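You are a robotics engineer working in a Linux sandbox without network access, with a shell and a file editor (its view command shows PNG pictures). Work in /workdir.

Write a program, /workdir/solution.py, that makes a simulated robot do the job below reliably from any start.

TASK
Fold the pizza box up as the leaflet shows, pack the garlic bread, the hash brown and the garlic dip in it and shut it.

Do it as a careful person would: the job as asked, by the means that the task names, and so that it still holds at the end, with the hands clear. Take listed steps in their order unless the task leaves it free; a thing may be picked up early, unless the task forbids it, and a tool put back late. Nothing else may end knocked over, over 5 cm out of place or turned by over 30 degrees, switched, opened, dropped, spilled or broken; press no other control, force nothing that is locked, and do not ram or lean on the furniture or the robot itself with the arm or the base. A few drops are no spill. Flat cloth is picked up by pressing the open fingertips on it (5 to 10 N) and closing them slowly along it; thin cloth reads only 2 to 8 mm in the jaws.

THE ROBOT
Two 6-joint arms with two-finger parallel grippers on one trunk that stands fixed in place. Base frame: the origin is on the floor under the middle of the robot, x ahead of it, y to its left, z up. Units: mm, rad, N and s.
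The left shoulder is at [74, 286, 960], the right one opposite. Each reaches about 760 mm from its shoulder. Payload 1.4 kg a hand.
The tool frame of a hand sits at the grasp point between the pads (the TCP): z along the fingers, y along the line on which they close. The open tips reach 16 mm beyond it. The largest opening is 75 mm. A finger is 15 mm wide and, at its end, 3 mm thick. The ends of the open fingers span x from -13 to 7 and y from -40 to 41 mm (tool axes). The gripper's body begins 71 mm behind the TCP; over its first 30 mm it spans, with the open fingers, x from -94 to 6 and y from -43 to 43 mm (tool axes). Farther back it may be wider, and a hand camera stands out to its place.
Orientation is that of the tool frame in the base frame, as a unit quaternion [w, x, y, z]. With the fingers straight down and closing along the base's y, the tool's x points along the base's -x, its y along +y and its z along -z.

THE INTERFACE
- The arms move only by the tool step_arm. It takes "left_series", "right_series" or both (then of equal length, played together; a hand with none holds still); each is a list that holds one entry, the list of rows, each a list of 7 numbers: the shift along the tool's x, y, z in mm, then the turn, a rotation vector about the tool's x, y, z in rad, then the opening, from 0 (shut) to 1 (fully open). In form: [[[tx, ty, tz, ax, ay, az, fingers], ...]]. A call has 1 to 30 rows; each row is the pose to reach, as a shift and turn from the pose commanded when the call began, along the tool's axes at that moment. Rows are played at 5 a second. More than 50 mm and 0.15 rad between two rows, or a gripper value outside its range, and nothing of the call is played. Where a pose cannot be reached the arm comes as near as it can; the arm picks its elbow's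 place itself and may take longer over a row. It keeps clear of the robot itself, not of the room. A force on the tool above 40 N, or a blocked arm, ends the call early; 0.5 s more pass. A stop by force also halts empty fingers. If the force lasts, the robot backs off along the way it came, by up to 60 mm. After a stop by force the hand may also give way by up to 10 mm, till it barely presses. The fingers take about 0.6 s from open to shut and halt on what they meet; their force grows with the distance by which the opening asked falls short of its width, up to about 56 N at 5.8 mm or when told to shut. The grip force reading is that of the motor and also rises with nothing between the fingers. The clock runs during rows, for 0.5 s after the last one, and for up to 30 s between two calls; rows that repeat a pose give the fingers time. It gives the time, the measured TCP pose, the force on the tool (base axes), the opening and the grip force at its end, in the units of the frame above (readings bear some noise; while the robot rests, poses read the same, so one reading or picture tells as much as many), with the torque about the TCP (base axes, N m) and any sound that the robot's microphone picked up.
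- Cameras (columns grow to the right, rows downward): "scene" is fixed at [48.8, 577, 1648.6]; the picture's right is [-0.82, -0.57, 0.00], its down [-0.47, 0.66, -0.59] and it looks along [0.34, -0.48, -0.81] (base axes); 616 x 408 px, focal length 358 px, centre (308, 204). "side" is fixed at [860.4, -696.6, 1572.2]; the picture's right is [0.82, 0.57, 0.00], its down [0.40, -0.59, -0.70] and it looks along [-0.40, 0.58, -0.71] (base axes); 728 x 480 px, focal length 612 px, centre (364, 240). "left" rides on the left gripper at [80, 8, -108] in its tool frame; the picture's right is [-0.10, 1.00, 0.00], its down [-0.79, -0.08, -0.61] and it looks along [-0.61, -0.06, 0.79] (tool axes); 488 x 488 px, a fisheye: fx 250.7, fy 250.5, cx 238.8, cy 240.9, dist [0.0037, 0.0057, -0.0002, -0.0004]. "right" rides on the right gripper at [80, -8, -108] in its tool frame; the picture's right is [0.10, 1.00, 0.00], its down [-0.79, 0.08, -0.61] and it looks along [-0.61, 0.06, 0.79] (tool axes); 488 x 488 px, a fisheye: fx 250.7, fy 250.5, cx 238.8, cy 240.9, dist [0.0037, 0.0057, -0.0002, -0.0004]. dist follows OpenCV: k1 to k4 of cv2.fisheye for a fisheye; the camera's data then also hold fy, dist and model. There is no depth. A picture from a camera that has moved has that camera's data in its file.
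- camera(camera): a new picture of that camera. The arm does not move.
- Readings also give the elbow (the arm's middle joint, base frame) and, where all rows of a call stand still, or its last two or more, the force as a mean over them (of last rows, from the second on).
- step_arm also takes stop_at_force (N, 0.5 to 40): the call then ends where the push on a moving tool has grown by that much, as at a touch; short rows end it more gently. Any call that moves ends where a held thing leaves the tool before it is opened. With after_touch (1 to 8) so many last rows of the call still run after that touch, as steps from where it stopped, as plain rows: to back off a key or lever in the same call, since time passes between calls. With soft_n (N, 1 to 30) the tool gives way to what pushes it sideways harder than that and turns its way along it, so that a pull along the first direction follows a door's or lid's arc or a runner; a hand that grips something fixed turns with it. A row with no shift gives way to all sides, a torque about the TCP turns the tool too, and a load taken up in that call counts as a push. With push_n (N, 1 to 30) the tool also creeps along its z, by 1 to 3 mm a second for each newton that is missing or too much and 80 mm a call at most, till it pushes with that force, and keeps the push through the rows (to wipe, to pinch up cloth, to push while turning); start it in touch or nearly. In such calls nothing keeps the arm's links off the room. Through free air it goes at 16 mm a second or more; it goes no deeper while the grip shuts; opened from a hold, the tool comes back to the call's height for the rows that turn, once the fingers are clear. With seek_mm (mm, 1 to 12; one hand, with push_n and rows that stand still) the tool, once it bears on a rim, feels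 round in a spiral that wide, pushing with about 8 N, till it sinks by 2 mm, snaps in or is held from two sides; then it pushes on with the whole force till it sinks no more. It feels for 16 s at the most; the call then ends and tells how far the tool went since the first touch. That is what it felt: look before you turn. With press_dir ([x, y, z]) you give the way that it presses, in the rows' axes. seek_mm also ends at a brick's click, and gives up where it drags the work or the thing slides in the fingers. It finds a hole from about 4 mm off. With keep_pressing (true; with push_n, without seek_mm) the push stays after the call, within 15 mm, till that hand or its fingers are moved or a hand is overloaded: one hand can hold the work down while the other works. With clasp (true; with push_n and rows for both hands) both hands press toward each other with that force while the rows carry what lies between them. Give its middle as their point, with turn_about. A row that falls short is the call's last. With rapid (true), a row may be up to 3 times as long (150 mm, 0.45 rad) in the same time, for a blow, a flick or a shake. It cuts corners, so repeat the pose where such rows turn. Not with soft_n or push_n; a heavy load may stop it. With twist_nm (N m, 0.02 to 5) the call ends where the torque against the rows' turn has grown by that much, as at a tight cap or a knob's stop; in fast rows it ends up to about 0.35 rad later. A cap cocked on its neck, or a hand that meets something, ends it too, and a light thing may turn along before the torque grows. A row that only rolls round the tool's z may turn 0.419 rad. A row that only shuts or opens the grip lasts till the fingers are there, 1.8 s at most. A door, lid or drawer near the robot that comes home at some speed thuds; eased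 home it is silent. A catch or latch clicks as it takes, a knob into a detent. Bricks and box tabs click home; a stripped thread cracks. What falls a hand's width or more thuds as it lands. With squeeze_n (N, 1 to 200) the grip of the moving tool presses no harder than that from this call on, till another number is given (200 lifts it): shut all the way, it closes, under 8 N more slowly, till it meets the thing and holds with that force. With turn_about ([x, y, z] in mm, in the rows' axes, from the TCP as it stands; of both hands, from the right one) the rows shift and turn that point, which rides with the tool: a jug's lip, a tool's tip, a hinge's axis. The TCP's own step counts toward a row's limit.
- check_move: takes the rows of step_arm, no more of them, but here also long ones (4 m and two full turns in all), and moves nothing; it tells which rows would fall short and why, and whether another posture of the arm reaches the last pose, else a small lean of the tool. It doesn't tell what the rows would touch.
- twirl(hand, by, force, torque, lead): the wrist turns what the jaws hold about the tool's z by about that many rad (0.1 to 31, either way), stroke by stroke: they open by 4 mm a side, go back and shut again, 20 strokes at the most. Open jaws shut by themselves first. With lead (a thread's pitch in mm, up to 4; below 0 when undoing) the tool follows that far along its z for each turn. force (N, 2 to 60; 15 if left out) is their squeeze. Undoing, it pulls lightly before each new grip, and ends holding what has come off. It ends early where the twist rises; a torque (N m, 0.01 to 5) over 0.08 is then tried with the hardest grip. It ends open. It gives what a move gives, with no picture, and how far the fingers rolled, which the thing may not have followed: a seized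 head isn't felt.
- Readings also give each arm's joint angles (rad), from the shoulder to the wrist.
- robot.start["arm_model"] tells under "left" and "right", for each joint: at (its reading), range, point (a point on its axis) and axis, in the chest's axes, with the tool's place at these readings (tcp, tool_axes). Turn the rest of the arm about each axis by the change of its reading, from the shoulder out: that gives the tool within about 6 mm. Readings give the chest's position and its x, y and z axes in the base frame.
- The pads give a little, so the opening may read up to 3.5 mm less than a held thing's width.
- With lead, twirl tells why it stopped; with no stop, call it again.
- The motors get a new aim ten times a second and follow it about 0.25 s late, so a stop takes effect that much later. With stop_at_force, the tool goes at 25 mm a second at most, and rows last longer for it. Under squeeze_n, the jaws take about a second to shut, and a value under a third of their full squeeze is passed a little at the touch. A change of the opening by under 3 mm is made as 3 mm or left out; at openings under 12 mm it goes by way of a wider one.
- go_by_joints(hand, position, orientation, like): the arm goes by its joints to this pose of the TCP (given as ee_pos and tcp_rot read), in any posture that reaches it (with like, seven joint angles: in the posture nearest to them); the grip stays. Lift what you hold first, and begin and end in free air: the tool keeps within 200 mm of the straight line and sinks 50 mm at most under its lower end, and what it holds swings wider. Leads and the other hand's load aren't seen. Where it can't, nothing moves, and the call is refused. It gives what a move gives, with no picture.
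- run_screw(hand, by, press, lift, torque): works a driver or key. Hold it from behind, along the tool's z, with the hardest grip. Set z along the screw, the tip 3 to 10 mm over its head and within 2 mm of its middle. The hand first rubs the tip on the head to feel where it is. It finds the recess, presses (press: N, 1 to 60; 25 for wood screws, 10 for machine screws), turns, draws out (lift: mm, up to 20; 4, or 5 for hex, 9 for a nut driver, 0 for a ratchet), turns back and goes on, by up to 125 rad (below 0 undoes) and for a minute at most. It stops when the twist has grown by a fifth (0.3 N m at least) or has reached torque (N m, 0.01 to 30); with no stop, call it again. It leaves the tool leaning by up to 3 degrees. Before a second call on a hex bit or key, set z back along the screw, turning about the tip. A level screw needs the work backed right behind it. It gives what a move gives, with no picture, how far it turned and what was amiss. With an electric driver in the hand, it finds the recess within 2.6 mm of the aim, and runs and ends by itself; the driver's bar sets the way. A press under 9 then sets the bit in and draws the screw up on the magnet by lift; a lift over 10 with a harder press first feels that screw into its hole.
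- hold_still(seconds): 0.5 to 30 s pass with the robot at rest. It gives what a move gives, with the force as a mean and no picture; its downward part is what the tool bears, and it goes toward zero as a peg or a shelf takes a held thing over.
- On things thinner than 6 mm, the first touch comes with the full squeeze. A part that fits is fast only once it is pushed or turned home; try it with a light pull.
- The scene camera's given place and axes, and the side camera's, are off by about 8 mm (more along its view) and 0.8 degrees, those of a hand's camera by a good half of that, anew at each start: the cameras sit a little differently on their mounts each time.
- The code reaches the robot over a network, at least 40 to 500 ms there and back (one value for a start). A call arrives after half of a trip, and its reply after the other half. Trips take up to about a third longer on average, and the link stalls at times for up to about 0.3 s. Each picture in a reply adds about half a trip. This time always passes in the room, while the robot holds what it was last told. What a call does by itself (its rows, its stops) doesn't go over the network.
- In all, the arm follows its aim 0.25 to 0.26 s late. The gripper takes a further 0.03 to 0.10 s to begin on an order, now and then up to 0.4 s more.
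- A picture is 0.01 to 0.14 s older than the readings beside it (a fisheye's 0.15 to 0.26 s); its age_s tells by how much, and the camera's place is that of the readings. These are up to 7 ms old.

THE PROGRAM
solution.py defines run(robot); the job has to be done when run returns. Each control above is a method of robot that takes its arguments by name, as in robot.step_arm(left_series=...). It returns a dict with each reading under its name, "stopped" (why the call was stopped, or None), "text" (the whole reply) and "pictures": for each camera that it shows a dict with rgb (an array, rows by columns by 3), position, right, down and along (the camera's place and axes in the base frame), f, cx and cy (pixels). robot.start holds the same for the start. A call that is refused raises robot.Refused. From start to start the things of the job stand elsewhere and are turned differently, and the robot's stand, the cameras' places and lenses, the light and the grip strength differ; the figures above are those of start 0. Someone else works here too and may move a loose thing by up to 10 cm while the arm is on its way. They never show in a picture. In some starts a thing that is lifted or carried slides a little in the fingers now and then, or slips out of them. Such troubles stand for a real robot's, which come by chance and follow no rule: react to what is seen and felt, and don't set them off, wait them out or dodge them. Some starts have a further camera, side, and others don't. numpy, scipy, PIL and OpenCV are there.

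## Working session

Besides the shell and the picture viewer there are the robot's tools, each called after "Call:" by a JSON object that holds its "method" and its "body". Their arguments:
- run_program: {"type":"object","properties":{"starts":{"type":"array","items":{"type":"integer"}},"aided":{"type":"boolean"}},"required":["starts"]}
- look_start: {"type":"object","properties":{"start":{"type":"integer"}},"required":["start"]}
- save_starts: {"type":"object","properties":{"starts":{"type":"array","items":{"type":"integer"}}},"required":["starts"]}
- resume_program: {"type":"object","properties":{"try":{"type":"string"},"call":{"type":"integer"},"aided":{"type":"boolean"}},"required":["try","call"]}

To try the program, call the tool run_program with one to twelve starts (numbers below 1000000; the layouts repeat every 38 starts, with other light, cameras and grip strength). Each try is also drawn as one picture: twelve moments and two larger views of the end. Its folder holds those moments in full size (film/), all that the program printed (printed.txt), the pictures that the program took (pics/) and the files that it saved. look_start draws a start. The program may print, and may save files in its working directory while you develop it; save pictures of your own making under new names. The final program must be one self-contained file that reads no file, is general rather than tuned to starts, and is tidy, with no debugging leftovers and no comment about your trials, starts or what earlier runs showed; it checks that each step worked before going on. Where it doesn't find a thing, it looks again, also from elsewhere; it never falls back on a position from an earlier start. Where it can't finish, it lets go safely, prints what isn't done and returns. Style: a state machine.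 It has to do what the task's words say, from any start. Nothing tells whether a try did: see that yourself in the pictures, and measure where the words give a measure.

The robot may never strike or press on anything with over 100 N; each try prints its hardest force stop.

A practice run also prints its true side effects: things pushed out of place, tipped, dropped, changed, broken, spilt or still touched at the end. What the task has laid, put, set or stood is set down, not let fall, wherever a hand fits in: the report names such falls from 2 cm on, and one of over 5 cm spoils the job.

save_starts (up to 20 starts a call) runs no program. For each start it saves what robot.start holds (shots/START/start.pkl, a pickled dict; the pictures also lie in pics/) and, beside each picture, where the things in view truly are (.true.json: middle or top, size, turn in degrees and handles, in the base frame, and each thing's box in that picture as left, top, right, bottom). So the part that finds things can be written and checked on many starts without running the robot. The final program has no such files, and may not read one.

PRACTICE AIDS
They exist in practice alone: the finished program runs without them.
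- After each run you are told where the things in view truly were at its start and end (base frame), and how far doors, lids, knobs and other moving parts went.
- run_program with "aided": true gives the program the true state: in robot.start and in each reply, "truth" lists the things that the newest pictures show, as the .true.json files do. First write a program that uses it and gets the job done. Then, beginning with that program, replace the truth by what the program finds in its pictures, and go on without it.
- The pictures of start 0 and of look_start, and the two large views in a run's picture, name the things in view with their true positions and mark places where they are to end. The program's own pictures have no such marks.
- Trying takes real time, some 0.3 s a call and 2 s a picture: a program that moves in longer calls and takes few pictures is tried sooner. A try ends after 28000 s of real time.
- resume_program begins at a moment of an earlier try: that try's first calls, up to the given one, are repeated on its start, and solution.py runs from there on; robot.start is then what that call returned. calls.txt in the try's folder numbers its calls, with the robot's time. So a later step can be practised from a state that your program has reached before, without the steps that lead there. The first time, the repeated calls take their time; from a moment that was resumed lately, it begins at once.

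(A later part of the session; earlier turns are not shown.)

View /workdir/view/a.png

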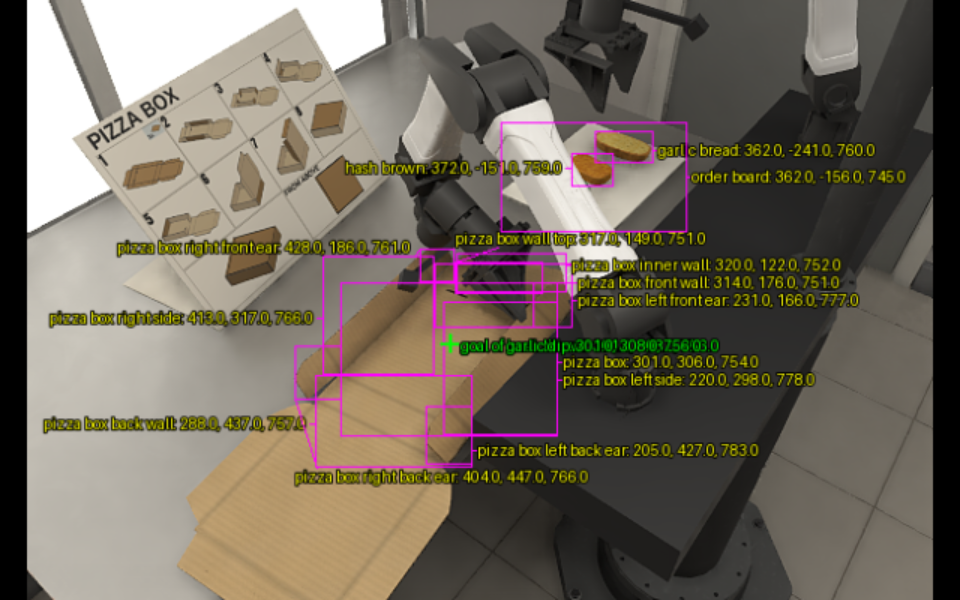

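```bash
cd /workdir; ls; ls src dev; wc -l src/*.py dev/x_*.py dev/rig.py dev/lib.py
```

```text
dev
pics
runs
shots
solution.py
src
start0
view
dev:
armdata.pkl
base.py
calls.py
camutil.py
e1.py
e10.py
e11.py
e12.py
e13.py
e14.py
e15.py
e16.py
e17.py
e18.py
e19.py
e2.py
e20.py
e21.py
e22.py
e23.py
e24.py
e25.py
e26.py
e27.py
e3.py
e4.py
e5.py
e6.py
e7.py
e8.py
e9.py
fake.py
fake2.py
fing.py
fitarm.py
fitarm2.py
fitarm3.py
fitarm4.py
fric.py
last
layouts.pkl
lib.py
mk
mont.py
reach.py
rig.py
stiff.py
survey.py
survey2.py
survey3.py
t1.py
t2.py
t3.py
t4.py
t5.py
t6.py
up.py
x_common.py
x_new.py

src:
a_geometry.py
b_box.py
c_vision.py
d_arm.py
e_belief.py
f_robot.py
g_space.py
h_moves.py
   86 src/a_geometry.py
  130 src/b_box.py
  234 src/c_vision.py
  158 src/d_arm.py
  108 src/e_belief.py
  107 src/f_robot.py
   54 src/g_space.py
  128 src/h_moves.py
   18 dev/x_common.py
  203 dev/x_new.py
   62 dev/rig.py
   24 dev/lib.py
 1312 total
```

```bash
cd /workdir; cat dev/x_new.py
```

```text
def ear_lift(B,name,flip,top=42):
    """stops of the stroke that lifts a flat ear"""
    J=Jaws(B,name,0,flip); J.corner=J.corner-4*SIGNS[name[-1]]*B[:3,0]
    L=(162.7 if 'front' in name else 158.3)-EAR_V
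    return J,L
def do_ear_lift(b,spy,h,name,flip,top=42,squeeze=8,press=15):
    J,L=ear_lift(b.belief.box(),name,flip); travel(b,h,J.stop(0,10,75,60).tool); sync(b,spy,h); J,L=ear_lift(b.belief.box(),name,flip)
    inset=WIDEST-6-L; w=inset+L-1; st=J.stop
    b.trace(h,[st(-3.5,inset,w+7,9,opening=OPEN),st(-3.5,inset,w+7,5),st(-3.5,inset,w+7,0,2,rows=2),st(-3.5,inset,w,0,2,opening=w*JAW,rows=2),st(-3.5,inset,w,0,press,rows=2),st(-3.5,inset,w,0,press,opening=0,rows=3)],squeeze_n=squeeze)
    print(' took w%.1f g%.0f'%(b.width(h),b.reply[h+'_gripper_force']),b.load(h)[:3],end='')
    def between(r):
        a=math.asin(min(1,(inset*sind(r)+2)/L)); return inset*cosd(r)+L*math.cos(a)
    b.trace(h,[st(r,inset,between(r),0,press) for r in [0,4,8,*np.linspace(14,top,5)]]+[st(top,inset,between(top),0,press)],squeeze_n=squeeze)
    print(' bent',spy.show(name),'w%.1f g%.0f'%(b.width(h),b.reply[h+'_gripper_force']),b.load(h)[:3],end='')
    b.trace(h,[st(top,inset,WIDEST,3,0,opening=OPEN,rows=2),st(top*.7,inset+5,WIDEST,12),st(0,inset+10,WIDEST,50)])
    sync(b,spy,h); print(' ->',spy.show(name))
def edge_tool(B,name,ear,side,flip):
    sg=SIGNS[name[-1]]; way=-1 if 'front' in name else 1
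    flat=at_tip([sg*126.5,way*(EAR_V+33*cosd(ear)),5.5],tool_axes(-Z,flip*Y))
    return B@panel_poses({'side'+name[-1]:side})['side'+name[-1]]@flat
def do_edge_turn(b,spy,h,name,flip,top):
    side='side'+name[-1]; a=spy.folds()[name]; s=spy.folds()[side]
    T=lambda r:edge_tool(b.belief.box(),name,a,r,flip)
    travel(b,h,backed(T(s),60),66); sync(b,spy,h)
    b.trace(h,[Stop(backed(T(s),15)),Stop(T(s),rows=2),Stop(T(s),0)],squeeze_n=50)
    print(' edge w%.1f'%b.width(h),spy.show(name,side),end='')
    st=[Stop(T(r),push=-5*Z) for r in np.linspace(s,top,1+math.ceil((top-s)/6))[1:]]
    b.trace(h,st+st[-1:]*17); print(' bent',spy.show(name,side),'w%.1f'%b.width(h),b.load(h),end='')
    b.trace(h,[Stop(T(r)) for r in np.linspace(top,top/2,6)[1:]]+[Stop(T(top/2),66),Stop(backed(T(top/2),20)),Stop(raised(backed(T(top/2),40),30))])
    sync(b,spy,h); print(' ->',spy.show(name,side))
def side_tool(B,side,angle,v,flip,s=14):
    sg=SIGNS[side[-1]]; return pinch_tool(B,{side:angle},side,(sg*(SIDE_U+s),v),(-sg,0),flip)
class Hold:
    """a panel pinched by its faces, its crease lying at `level`"""
    def __init__(s,b,h,axis,level=TABLE+CARD/2):
        s.b,s.h=b,h; T=s.T=b.tool(h); s.axis=unit(np.cross(Z,T[:3,1])); s.axis*=np.sign(s.axis@axis)
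        up=unit(np.cross(s.axis,T[:3,1])); up*=np.sign(up[2]); tip=apply(T,TIP); s.depth=(tip[2]-level)/up[2]
        s.pivot=tip-up*s.depth; s.angle=math.degrees(math.atan2(up[2],up@np.cross(Z,s.axis)))
    def slid(s,way): s.T=pose(way)@s.T; s.pivot=s.pivot+way
    def tool(s,a): return about(s.pivot,turn(s.axis,a-s.angle))@s.T
    def arc(s,a0,a1,press=0): return [Stop(s.tool(a),push=-press*Z) for a in np.linspace(a0,a1,1+math.ceil(abs(a1-a0)/7.5))[1:]]
def entry_tool(B,side,now,first,v,flip,width=56,length=WALL):
    """the open hand, leaning to `first`, round a panel that stands at `now`: the outer fingertip just over the table"""
    T=side_tool(B,side,first,v,flip,0); out=B[:3,:3]@np.cross(Z,PANELS[side].axis); n=T[:3,1]*np.sign(T[:3,1]@out)
    far=length*sind(first-now)+CARD/2+6; s=max(10,((far+2)*cosd(first)+2)/sind(first))
    return pose(n*(far-finger_offset(width))-s*T[:3,2])@T
def level(x,y,yaw): return pose([x,y,TABLE],turn(Z,yaw))
def turn_stops(tool,B,first,top,via,end,loose):
    def moved(A,C,k): return blend(A,C,min(1,k))@inverse(B)
    up=np.linspace(first,top,1+math.ceil((top-first)/7))[1:]; st=[Stop(moved(B,via,1.25*(k+1)/len(up))@tool(a),push=-2*Z) for k,a in enumerate(up)]
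    down=np.linspace(top,loose,8)[1:]; back=[Stop(moved(via,end,(k+1)/7)@tool(a)) for k,a in enumerate(down)]
    return st,back+[Stop(back[-1].tool),Stop(back[-1].tool,56),Stop(backed(back[-1].tool,65))]
def do_side_turn(b,spy,h,side,v,flip,first,top,via,end,loose):
    now=spy.folds()[side]; T=lambda:entry_tool(b.belief.box(),side,now,first,v,flip); ears=['front ear'+side[-1],'back ear'+side[-1]]
    travel(b,h,backed(T(),55),56); sync(b,spy,h); B=b.belief.box()
    b.trace(h,[Stop(backed(T(),15)),Stop(T(),rows=2),Stop(T(),30,rows=2),Stop(T(),0)],squeeze_n=14); print(' w%.0f'%b.width(h),spy.show(side),end='')
    G=side_tool(B,side,first,v,flip,35); b.trace(h,[Stop(G,rows=3),Stop(G,rows=3)],squeeze_n=200)
    H=Hold(b,h,B[:3,:3]@PANELS[side].axis)
    print(' pinch w%.1f a%.0f s%.0f'%(b.width(h),H.angle,H.depth),b.load(h)[:3],spy.show(side,*ears),end='')
    st,back=turn_stops(H.tool,B,H.angle,top,via,end,loose)
    b.trace(h,st+st[-1:]*19); print(' bent',spy.show(side,*ears),'w%.1f'%b.width(h),b.load(h),end='')
    b.trace(h,back); b.belief.reset('box',[*end[:2,3],heading(end)],np.diag([100,100,4.]))
    sync(b,spy,h); print(' ->',spy.show(side,*ears))
def flatten_stops(B,name,along,flip,length,angles,press,inset=None):
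    J=Jaws(B,name,along,flip); inset=length+9; out=[]
    for a in angles:
        face=lambda s:np.array([s*cosd(a)+1.5*sind(a)+inset,s*sind(a)-1.5*cosd(a)-1.5])
        o=face(length-12); roll=math.degrees(math.atan2(o[1],o[0]))*np.interp(a,[75,105],[0.1,1]); n=np.array([cosd(roll),sind(roll)])
        gap=min(WIDEST,max(o@n,face(length)@n)); out.append(J.stop(roll,inset,gap,0,press,opening=gap*JAW))
    return out
def lagged(stops):
    ws=[s.opening for s in stops]; last=Stop(stops[-1].tool,ws[-1],stops[-1].push,stops[-1].tip)
    for s,w in zip(stops[1:],ws): s.opening=w
    return stops+[last]
def do_flatten(b,spy,h,name,length=WALL,top=168,alongs=(0,),without=()):
    B=b.belief.box(); A=[75,85,92,99,106,114,122,130,138,146,154,161,top]
    s,(f,al)=best(b,h,[(f,al) for f in(1,-1) for al in alongs],lambda f,al:[(o.tool,o.opening) for o in flatten_stops(B,name,al,f,length,[75,110,135,top],0)],[name,*without]); print('flatten',name,f,al,'%.0f'%s,end='')
    T=lambda:flatten_stops(b.belief.box(),name,al,f,length,[75],0)[0].tool
    travel(b,h,raised(T(),62),OPEN); sync(b,spy,h); B=b.belief.box(); st=lagged(flatten_stops(B,name,al,f,length,A,20))
    b.trace(h,[Stop(raised(T(),8),pace=30),Stop(T(),push=-8*Z)]+st[:1]+st+st[-1:]*9,squeeze_n=200); print(' flat',spy.show(name,*without),'w%.1f g%.0f'%(b.width(h),b.reply[h+'_gripper_force']),b.load(h)[:3],end='')
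    st=lagged(flatten_stops(B,name,al,f,length,A[::-2],14))
    b.trace(h,st+[Stop(raised(T(),62))]); sync(b,spy,h); print(' ->',spy.show(name,*without))
def do_drag(b,spy,h,goal,spot=(0,0)):
    G=pose([*goal[:2],TABLE],turn(Z,goal[2]))
    for k in range(3):
        B=b.belief.box(); M=G@inverse(B); way=G[:3,3]-B[:3,3]
        if np.linalg.norm(way)<12 and abs(heading(M))<4: break
        at=apply(B,[*spot,CARD]); out=unit((at+way/2-b.chains[h].points[0])*[1,1,0]); T=at_tip(at,turn(Z,-heading(M)/2)@tool_axes(-Z,-out))
        travel(b,h,raised(T,50),OPEN); F=-10*Z+3.5*unit(way)*min(1,np.linalg.norm(way)/10)
        b.trace(h,[Stop(raised(T,8)),Stop(T,push=-10*Z,rows=2),Stop(M@T,push=F,pace=20,rows=3),Stop(M@T,push=F,rows=2),Stop(M@T,push=-8*Z),Stop(raised(M@T,80))])
        sync(b,spy,h); print(' drag',spy.show('x'))
def best(b,h,options,poses,without):
    C=cloud(b,without); sc=[(rate(b,h,*zip(*poses(*o)),C),o) for o in options]
    if max(sc)[0]<3 and globals().get('WHY'): print('\n  why',max(sc)[1],[(round(b.chains[h].slack([t])[0]*100),round(clearance(t,w,C))) for t,w in poses(*max(sc)[1])])
    return max(sc)
def fold_side(b,spy,h,end):
    side='side'+end; name='front ear'+end; B=b.belief.box()
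    def p1(f): J,L=ear_lift(B,name,f); return [(J.stop(r,10,70).tool,70) for r in(0,20,44)]
    s,(f,)=best(b,h,[(1,),(-1,)],p1,[name]); print(name,f,'%.0f'%s,end='')
    if spy.folds()[name]<12: do_ear_lift(b,spy,h,name,f); spy.mark('lift'+end)
    if spy.folds()[name]<12: raise Failed('ear')
    B=b.belief.box()
    for top in range(66,40,-3):
        s,(f,)=best(b,h,[(1,),(-1,)],lambda f:[(edge_tool(B,name,25,r,f),44) for r in(0,top/2,top+2)],[name,side,'back ear'+end])
        if s>3: break
    print('edge',f,top,'%.0f'%s,end='')
    if spy.folds()[side]<20: do_edge_turn(b,spy,h,name,f,top); spy.mark('edge'+end)
    B=b.belief.box(); a=spy.folds()[side]
    if a<20: raise Failed('edge')
    via,goal,loose={'+':(level(415,330,0),level(415,330,0),108),'-':(level(300,300,0),level(385,255,-4),88)}[end]
    for first,top in sorted([(a+m,t) for m in(32,36,40,44,48) for t in(153,151,148)],key=lambda o:o[0]/4-o[1]):
        s,(f,)=best(b,h,[(1,),(-1,)],lambda f:[(backed(entry_tool(B,side,a,first,-70,f),55),56),(entry_tool(B,side,a,first,-70,f),56)]+[(o.tool,3) for o in sum(turn_stops(lambda r:side_tool(B,side,r,-70,f,36),B,first,top,via,goal,loose),[])],[side,name,'back ear'+end,'side+','front ear+','back ear+'])
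        if s>2: break
    print('turn',f,'%.0f'%first,top,'%.0f'%s,end=''); do_side_turn(b,spy,h,side,-70,f,first,top,via,goal,loose); spy.mark(side)
PARK={'left':pose([250,480,960],tool_axes(-Z,-X)),'right':pose([250,-400,960],tool_axes(-Z,-X))}
def park(b,h): travel(b,h,PARK[h])
def wall_tool(B,folds,side,v,flip,s=22):
    return side_tool(B,side,np.clip(folds[side],84,90),v,flip,s)
def grab_wall(b,spy,h,side,v,goals=()):
    B=b.belief.box(); F=spy.folds()
    s,(f,)=best(b,h,[(1,),(-1,)],lambda f:[(wall_tool(G,F,side,v,f),30) for G in (B,*goals)]+[(backed(wall_tool(G,F,side,v,f),60),36) for G in (B,*goals)],[side]); print('grab',side,f,'%.0f'%s,end='')
    travel(b,h,backed(wall_tool(B,F,side,v,f),60),36); sync(b,spy,h); T=wall_tool(b.belief.box(),F,side,v,f)
    b.trace(h,[Stop(T,pace=25),Stop(T),Stop(T,0)],squeeze_n=30); print(' w%.1f'%b.width(h),end='')
    return inverse(b.belief.box())@T
def do_carry(b,spy,h,side,v,goal):
    G=pose([*goal[:2],TABLE],turn(Z,goal[2])); K=grab_wall(b,spy,h,side,v,[G]); B=b.belief.box()
    b.trace(h,[Stop(raised(B@K,4)),Stop(raised(G@K,4),pace=25),Stop(G@K,rows=2),Stop(G@K,36),Stop(backed(G@K,60))]); sync(b,spy,h); print(' carried',spy.show(side))
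def calibrate_right(b,spy):
    h='right'; B=b.belief.box(); foot=b.chains[h].points[0]; b.belief.folds.update(spy.folds())
    for k,(p,roll,tilt,lean) in enumerate((((0,-190,150),0,25,0),((-40,-170,130),60,20,15),((-40,-170,130),-60,20,-15),((-30,-120,110),0,45,0))):
        p=apply(B,p); out=unit((p-foot)*[1,1,0]); R=tool_axes(turn(np.cross(out,Z),tilt)@turn(out,lean)@-Z,turn(Z,roll)@-out)
        if b.chains[h].slack([at_tip(p,R)])[0]<0.02: print('skip',h,k); continue
        b.trace(h,[Stop(at_tip(p,R),swing=True),Stop(at_tip(p,R))])
        if k==0: b.belief.reset(h,*fit_mount(b.picture(h),b.mounts[h]))
        dev_look(b,h,say=False)
def front_tool(B,angle,u,flip,s): return pinch_tool(B,{'front':angle},'front',(u,FRONT_V-s),(0,1),flip)
def do_front_up(b,spy,top=84):
    K=grab_wall(b,spy,'left','side-',45); B=b.belief.box(); u=-45; e=18; h='right'
    L=lambda r:about(apply(B,[WING_EDGE_U,0,0]),turn(B[:3,1],r))@B
    s,(f,)=best(b,h,[(1,),(-1,)],lambda f:[(front_tool(L(17),e,u,f,38),60),(backed(front_tool(L(17),e,u,f,38),85),60)]+[(front_tool(B,a,u,f,38),10) for a in(40,60,top)]+[(backed(front_tool(B,50,u,f,38),90),36)],['front','top','inner','front ear-']); print(' front',f,'%.0f'%s)
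    T=front_tool(L(17),e,u,f,38); E=pose(L(17)[:3,2]*-12)@T
    travel(b,h,raised(backed(E,80),40),66)
    b.trace('left',[Stop(L(r)@K) for r in(3,6,9,12,15,17,17)]); b.picture(h); print(' lifted',spy.show('front','side-'))
    b.trace(h,[Stop(backed(E,80)),Stop(backed(E,6),pace=20),Stop(backed(E,6))]); b.picture(h); print(' under',spy.show('front','top','inner'),b.load(h)[:3])
    b.trace(h,[Stop(blend(E,T,.5),45),Stop(T,22),Stop(T,12),Stop(T,0)],squeeze_n=200); print(' w%.1f'%b.width(h),spy.show('front','top','inner'),b.load(h)[:3])
    b.trace('left',[Stop(L(17)@K,36),Stop(backed(L(17)@K,60)),Stop(pose([0,80,40])@backed(L(17)@K,60))])
    st=[Stop(front_tool(L(r),a,u,f,38)) for r,a in((14,22),(10,27),(6,32),(3,37),(0,42))]+[Stop(front_tool(B,a,u,f,38),push=-3*Z) for a in np.linspace(42,top,7)[1:]]
    b.trace(h,st+st[-1:]*15); print(' bent',spy.show(),b.load(h))
    rest=KEEPS_HELD*top; G=front_tool(B,rest,u,f,38)
    b.trace(h,[Stop(front_tool(B,a,u,f,38)) for a in np.linspace(top,rest,6)[1:]]+[Stop(G,36),Stop(backed(G,90))]); sync(b,spy,h); print(' ->',spy.show())
def inner_tool(B,front,bend,flip,u=0): return pinch_tool(B,{'front':front,'inner':bend},'inner',(u,INNER_V-5),(0,1),flip)
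def do_hook(b,spy,h='left',low=32,top=124,mis=33):
    B=b.belief.box(); F=spy.folds(); f0=F['front']; a0=F['top']+F['inner']+mis; tool=lambda fr,a,f:inner_tool(b.belief.box(),fr,a,f,-8*f)
    s,(f,)=best(b,h,[(1,),(-1,)],lambda f:[(backed(tool(f0,a0,f),55),56),(tool(low,60,f),3),(tool(low,top,f),3)],['front','top','inner','front ear+','front ear-']); print('hook',f,'%.0f'%s,end='')
    E=lambda:pose(-10*B[:3,1])@tool(f0,a0,f)
    travel(b,h,backed(E(),60),56); sync(b,spy,h); T=tool(f0,a0,f)
    b.trace(h,[Stop(E(),pace=25),Stop(E()),Stop(blend(E(),T,.5),36),Stop(T,18),Stop(T,0,rows=2)],squeeze_n=200); print(' w%.1f'%b.width(h),spy.show('front','top','inner'))
    st=[Stop(tool(np.interp(a,[a0,a0+40],[f0,low]),a,f),push=-3*Z) for a in np.linspace(a0,top,15)[1:]]
    b.trace(h,st+st[-1:]*15); print(' bent',spy.show(),b.load(h))
    rest=KEEPS_HELD*top; st=[Stop(tool(np.interp(a,[rest,top],[low+10,low]),a,f)) for a in np.linspace(top,rest,8)[1:]]; T=st[-1].tool
    b.trace(h,st+[Stop(T,36),Stop(backed(T,70))]); sync(b,spy,h); print(' ->',spy.show())
def do_pin(b,spy,h,spot,press=22,lean=25):
    B=b.belief.box(); opts=[(tool_axes(turn(B[:3,0],-lean)@-Z,turn(Z,a)@B[:3,1]),) for a in(0,180,90,-90)]
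    s,(R,)=best(b,h,opts[:2],lambda R:[(at_tip(apply(B,[*spot,CARD+3]),R),OPEN)],['back','lid']); print('pin %.0f'%s,end='')
    T=at_tip(apply(B,[*spot,CARD]),R); travel(b,h,raised(T,60),OPEN)
    b.trace(h,[Stop(raised(T,10)),Stop(T,rows=2),Stop(T,push=-press*Z,rows=3)]); print(b.load(h)[:3]); return T
def straddle(B,flip,u,lean,v,z,w,push=0,down=0,**k):
    R=tool_axes(B[:3,:3]@[0,sind(lean),-cosd(lean)],flip*B[:3,0]); tip=TIP-np.sign(R[:,1]@B[:3,1])*Y*finger_offset(w)
    return Stop(at_tip(apply(B,[u,v,z]),R,tip),w,push=push*B[:3,1]-down*Z,tip=tip,**k)
def across_wall(B,flip,u,v,z,gap,down=0,**k):
    """vertical hand, the inner fingertip's pad at (v, z), the other pad `gap` farther out"""
    R=tool_axes(-Z,flip*B[:3,0]); tip=TIP+np.sign(R[:,1]@B[:3,1])*Y*gap/2
    return Stop(at_tip(apply(B,[u,v,z]),R,tip),gap*JAW,push=-down*Z,tip=tip,**k)
def do_roll(b,spy,h='right',u=-10,lean=48):
    P=do_pin(b,spy,'left',(0,125)); B=b.belief.box(); f0=spy.folds()['front']; say=lambda n:print(' '+n,spy.show('front','top','inner','side-','side+','front ear-','front ear+'),'w%.1f'%b.width(h),b.load(h)[:3])
    def at(f,a,push,w=64,gap=0):
        v,z=FRONT_V-36*cosd(a)-1.5*sind(a),1.5+36*sind(a)-1.5*cosd(a); d=max(0,18*sind(90-lean-a))+gap
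        return straddle(b.belief.box(),f,u,lean,v-d*cosd(lean),max(4,z-d*sind(lean)),w,push)
    s,(f,)=best(b,h,[(1,),(-1,)],lambda f:[(backed(at(f,f0,0,gap=6).tool,70),64),(at(f,f0,0,gap=6).tool,64)]+[(straddle(B,f,u,*a).tool,a[-1]) for a in((lean,-108,36,60),(-3,-108,16,30),(-3,-108,60,30))],['front','top','inner','front ear+','front ear-']); print('roll',f,'%.0f'%s)
    travel(b,h,backed(at(f,f0,0,gap=6).tool,70),64); sync(b,spy,h); B=b.belief.box(); T=at(f,f0,0,gap=6).tool
    b.trace(h,[Stop(T,pace=25)]+[at(f,a,np.interp(a,[f0,90],[1,7])) for a in np.linspace(f0,90,8)]+[at(f,90,7),at(f,90,7,44),at(f,90,7,44)]); b.picture(h); say('up')
    b.trace(h,[straddle(B,f,u,l,-108,z,w,7,d) for l,z,w,d in((41,37,43,0),(34,37,42,1),(27,37,41,2),(20,37,40,3),(13,36,39,4),(6,34,38,5),(0,31,37,5),(0,31,37,5))],squeeze_n=200); b.picture(h); say('over')
    b.trace(h,[straddle(B,f,u,l,-108,z,w,p,d) for l,z,w,p,d in((0,25,36,6,5),(0,20,35,5,5),(0,17,30,4,5),(-1,15,24,3,5),(-1,15,24,3,5))]); b.picture(h); say('down')
    b.trace(h,[straddle(B,f,u,l,-108,z,w,p,d) for l,z,w,p,d in((-2,14,18,2,4),(-2,14,10,1,4))]+[Stop(straddle(B,f,u,-2,-108,14,10).tool,0,push=-4*Z,rows=4)]); b.picture(h); say('shut')
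    T=b.tool(h); b.trace(h,[Stop(T,40),Stop(raised(T,48)),Stop(pose([-30,-50,75])@T)]); b.trace('left',[Stop(raised(P,80))]); sync(b,spy,h); say('->')
def ear(b,spy,name,peak=150,h='left',press=8):
    sg=SIGNS[name[-1]]; way=-1 if 'front' in name else 1; side='side'+name[-1]; now=spy.folds()[name]; s0=spy.folds()[side]
    s0=min(s0,95)
    def tool(a,f,B,s=86): return pinch_tool(B,{side:s,name:a},name,(sg*128,way*(EAR_V+45)),(-sg,0),f)
    C=cloud(b,[name,side]); B=b.belief.box()
    def score(c): return rate(b,h,[backed(tool(now,c[0],B,s0),60),tool(now,c[0],B,s0)]+[tool(a,c[0],B) for a in np.linspace(now,c[1],6)],[40,40]+[5]*6,C)
    for top in (peak,peak-6,peak-12,132,120,100):
        c=max([(f,top) for f in(1,-1)],key=score)
        if score(c)>3: break
    print(name,c,'%.0f'%score(c),end=''); f=c[0]
    travel(b,h,backed(tool(now,f,B,s0),60),40); sync(b,spy); B=b.belief.box(); mid=apply(B,[sg*SIDE_U,-way*10,0])
    def pressed(a,**k): T=tool(a,f,B); return Stop(T,push=-press*Z,tip=apply(inverse(T),mid),**k)
    b.trace(h,[Stop(tool(now,f,B,s0),pace=25),Stop(tool(now,f,B,s0)),Stop(tool(now,f,B,s0),0),pressed(now,rows=2)],squeeze_n=200); pass
    st=[pressed(a) for a in np.linspace(now,top,1+math.ceil((top-now)/7.8))[1:]]
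    b.trace(h,st+st[-1:]*15); print(' bent %.0f'%spy.folds()[name],end='')
    rest=KEEPS_HELD*top
    b.trace(h,[pressed(a) for a in np.linspace(top,rest,1+math.ceil((top-rest)/7.8))[1:]]+[Stop(tool(rest,f,B,s0)),Stop(tool(rest,f,B,s0),35),Stop(backed(tool(rest,f,B,s0),60))])
    sync(b,spy); print(' ->',spy.show(name,side))
```

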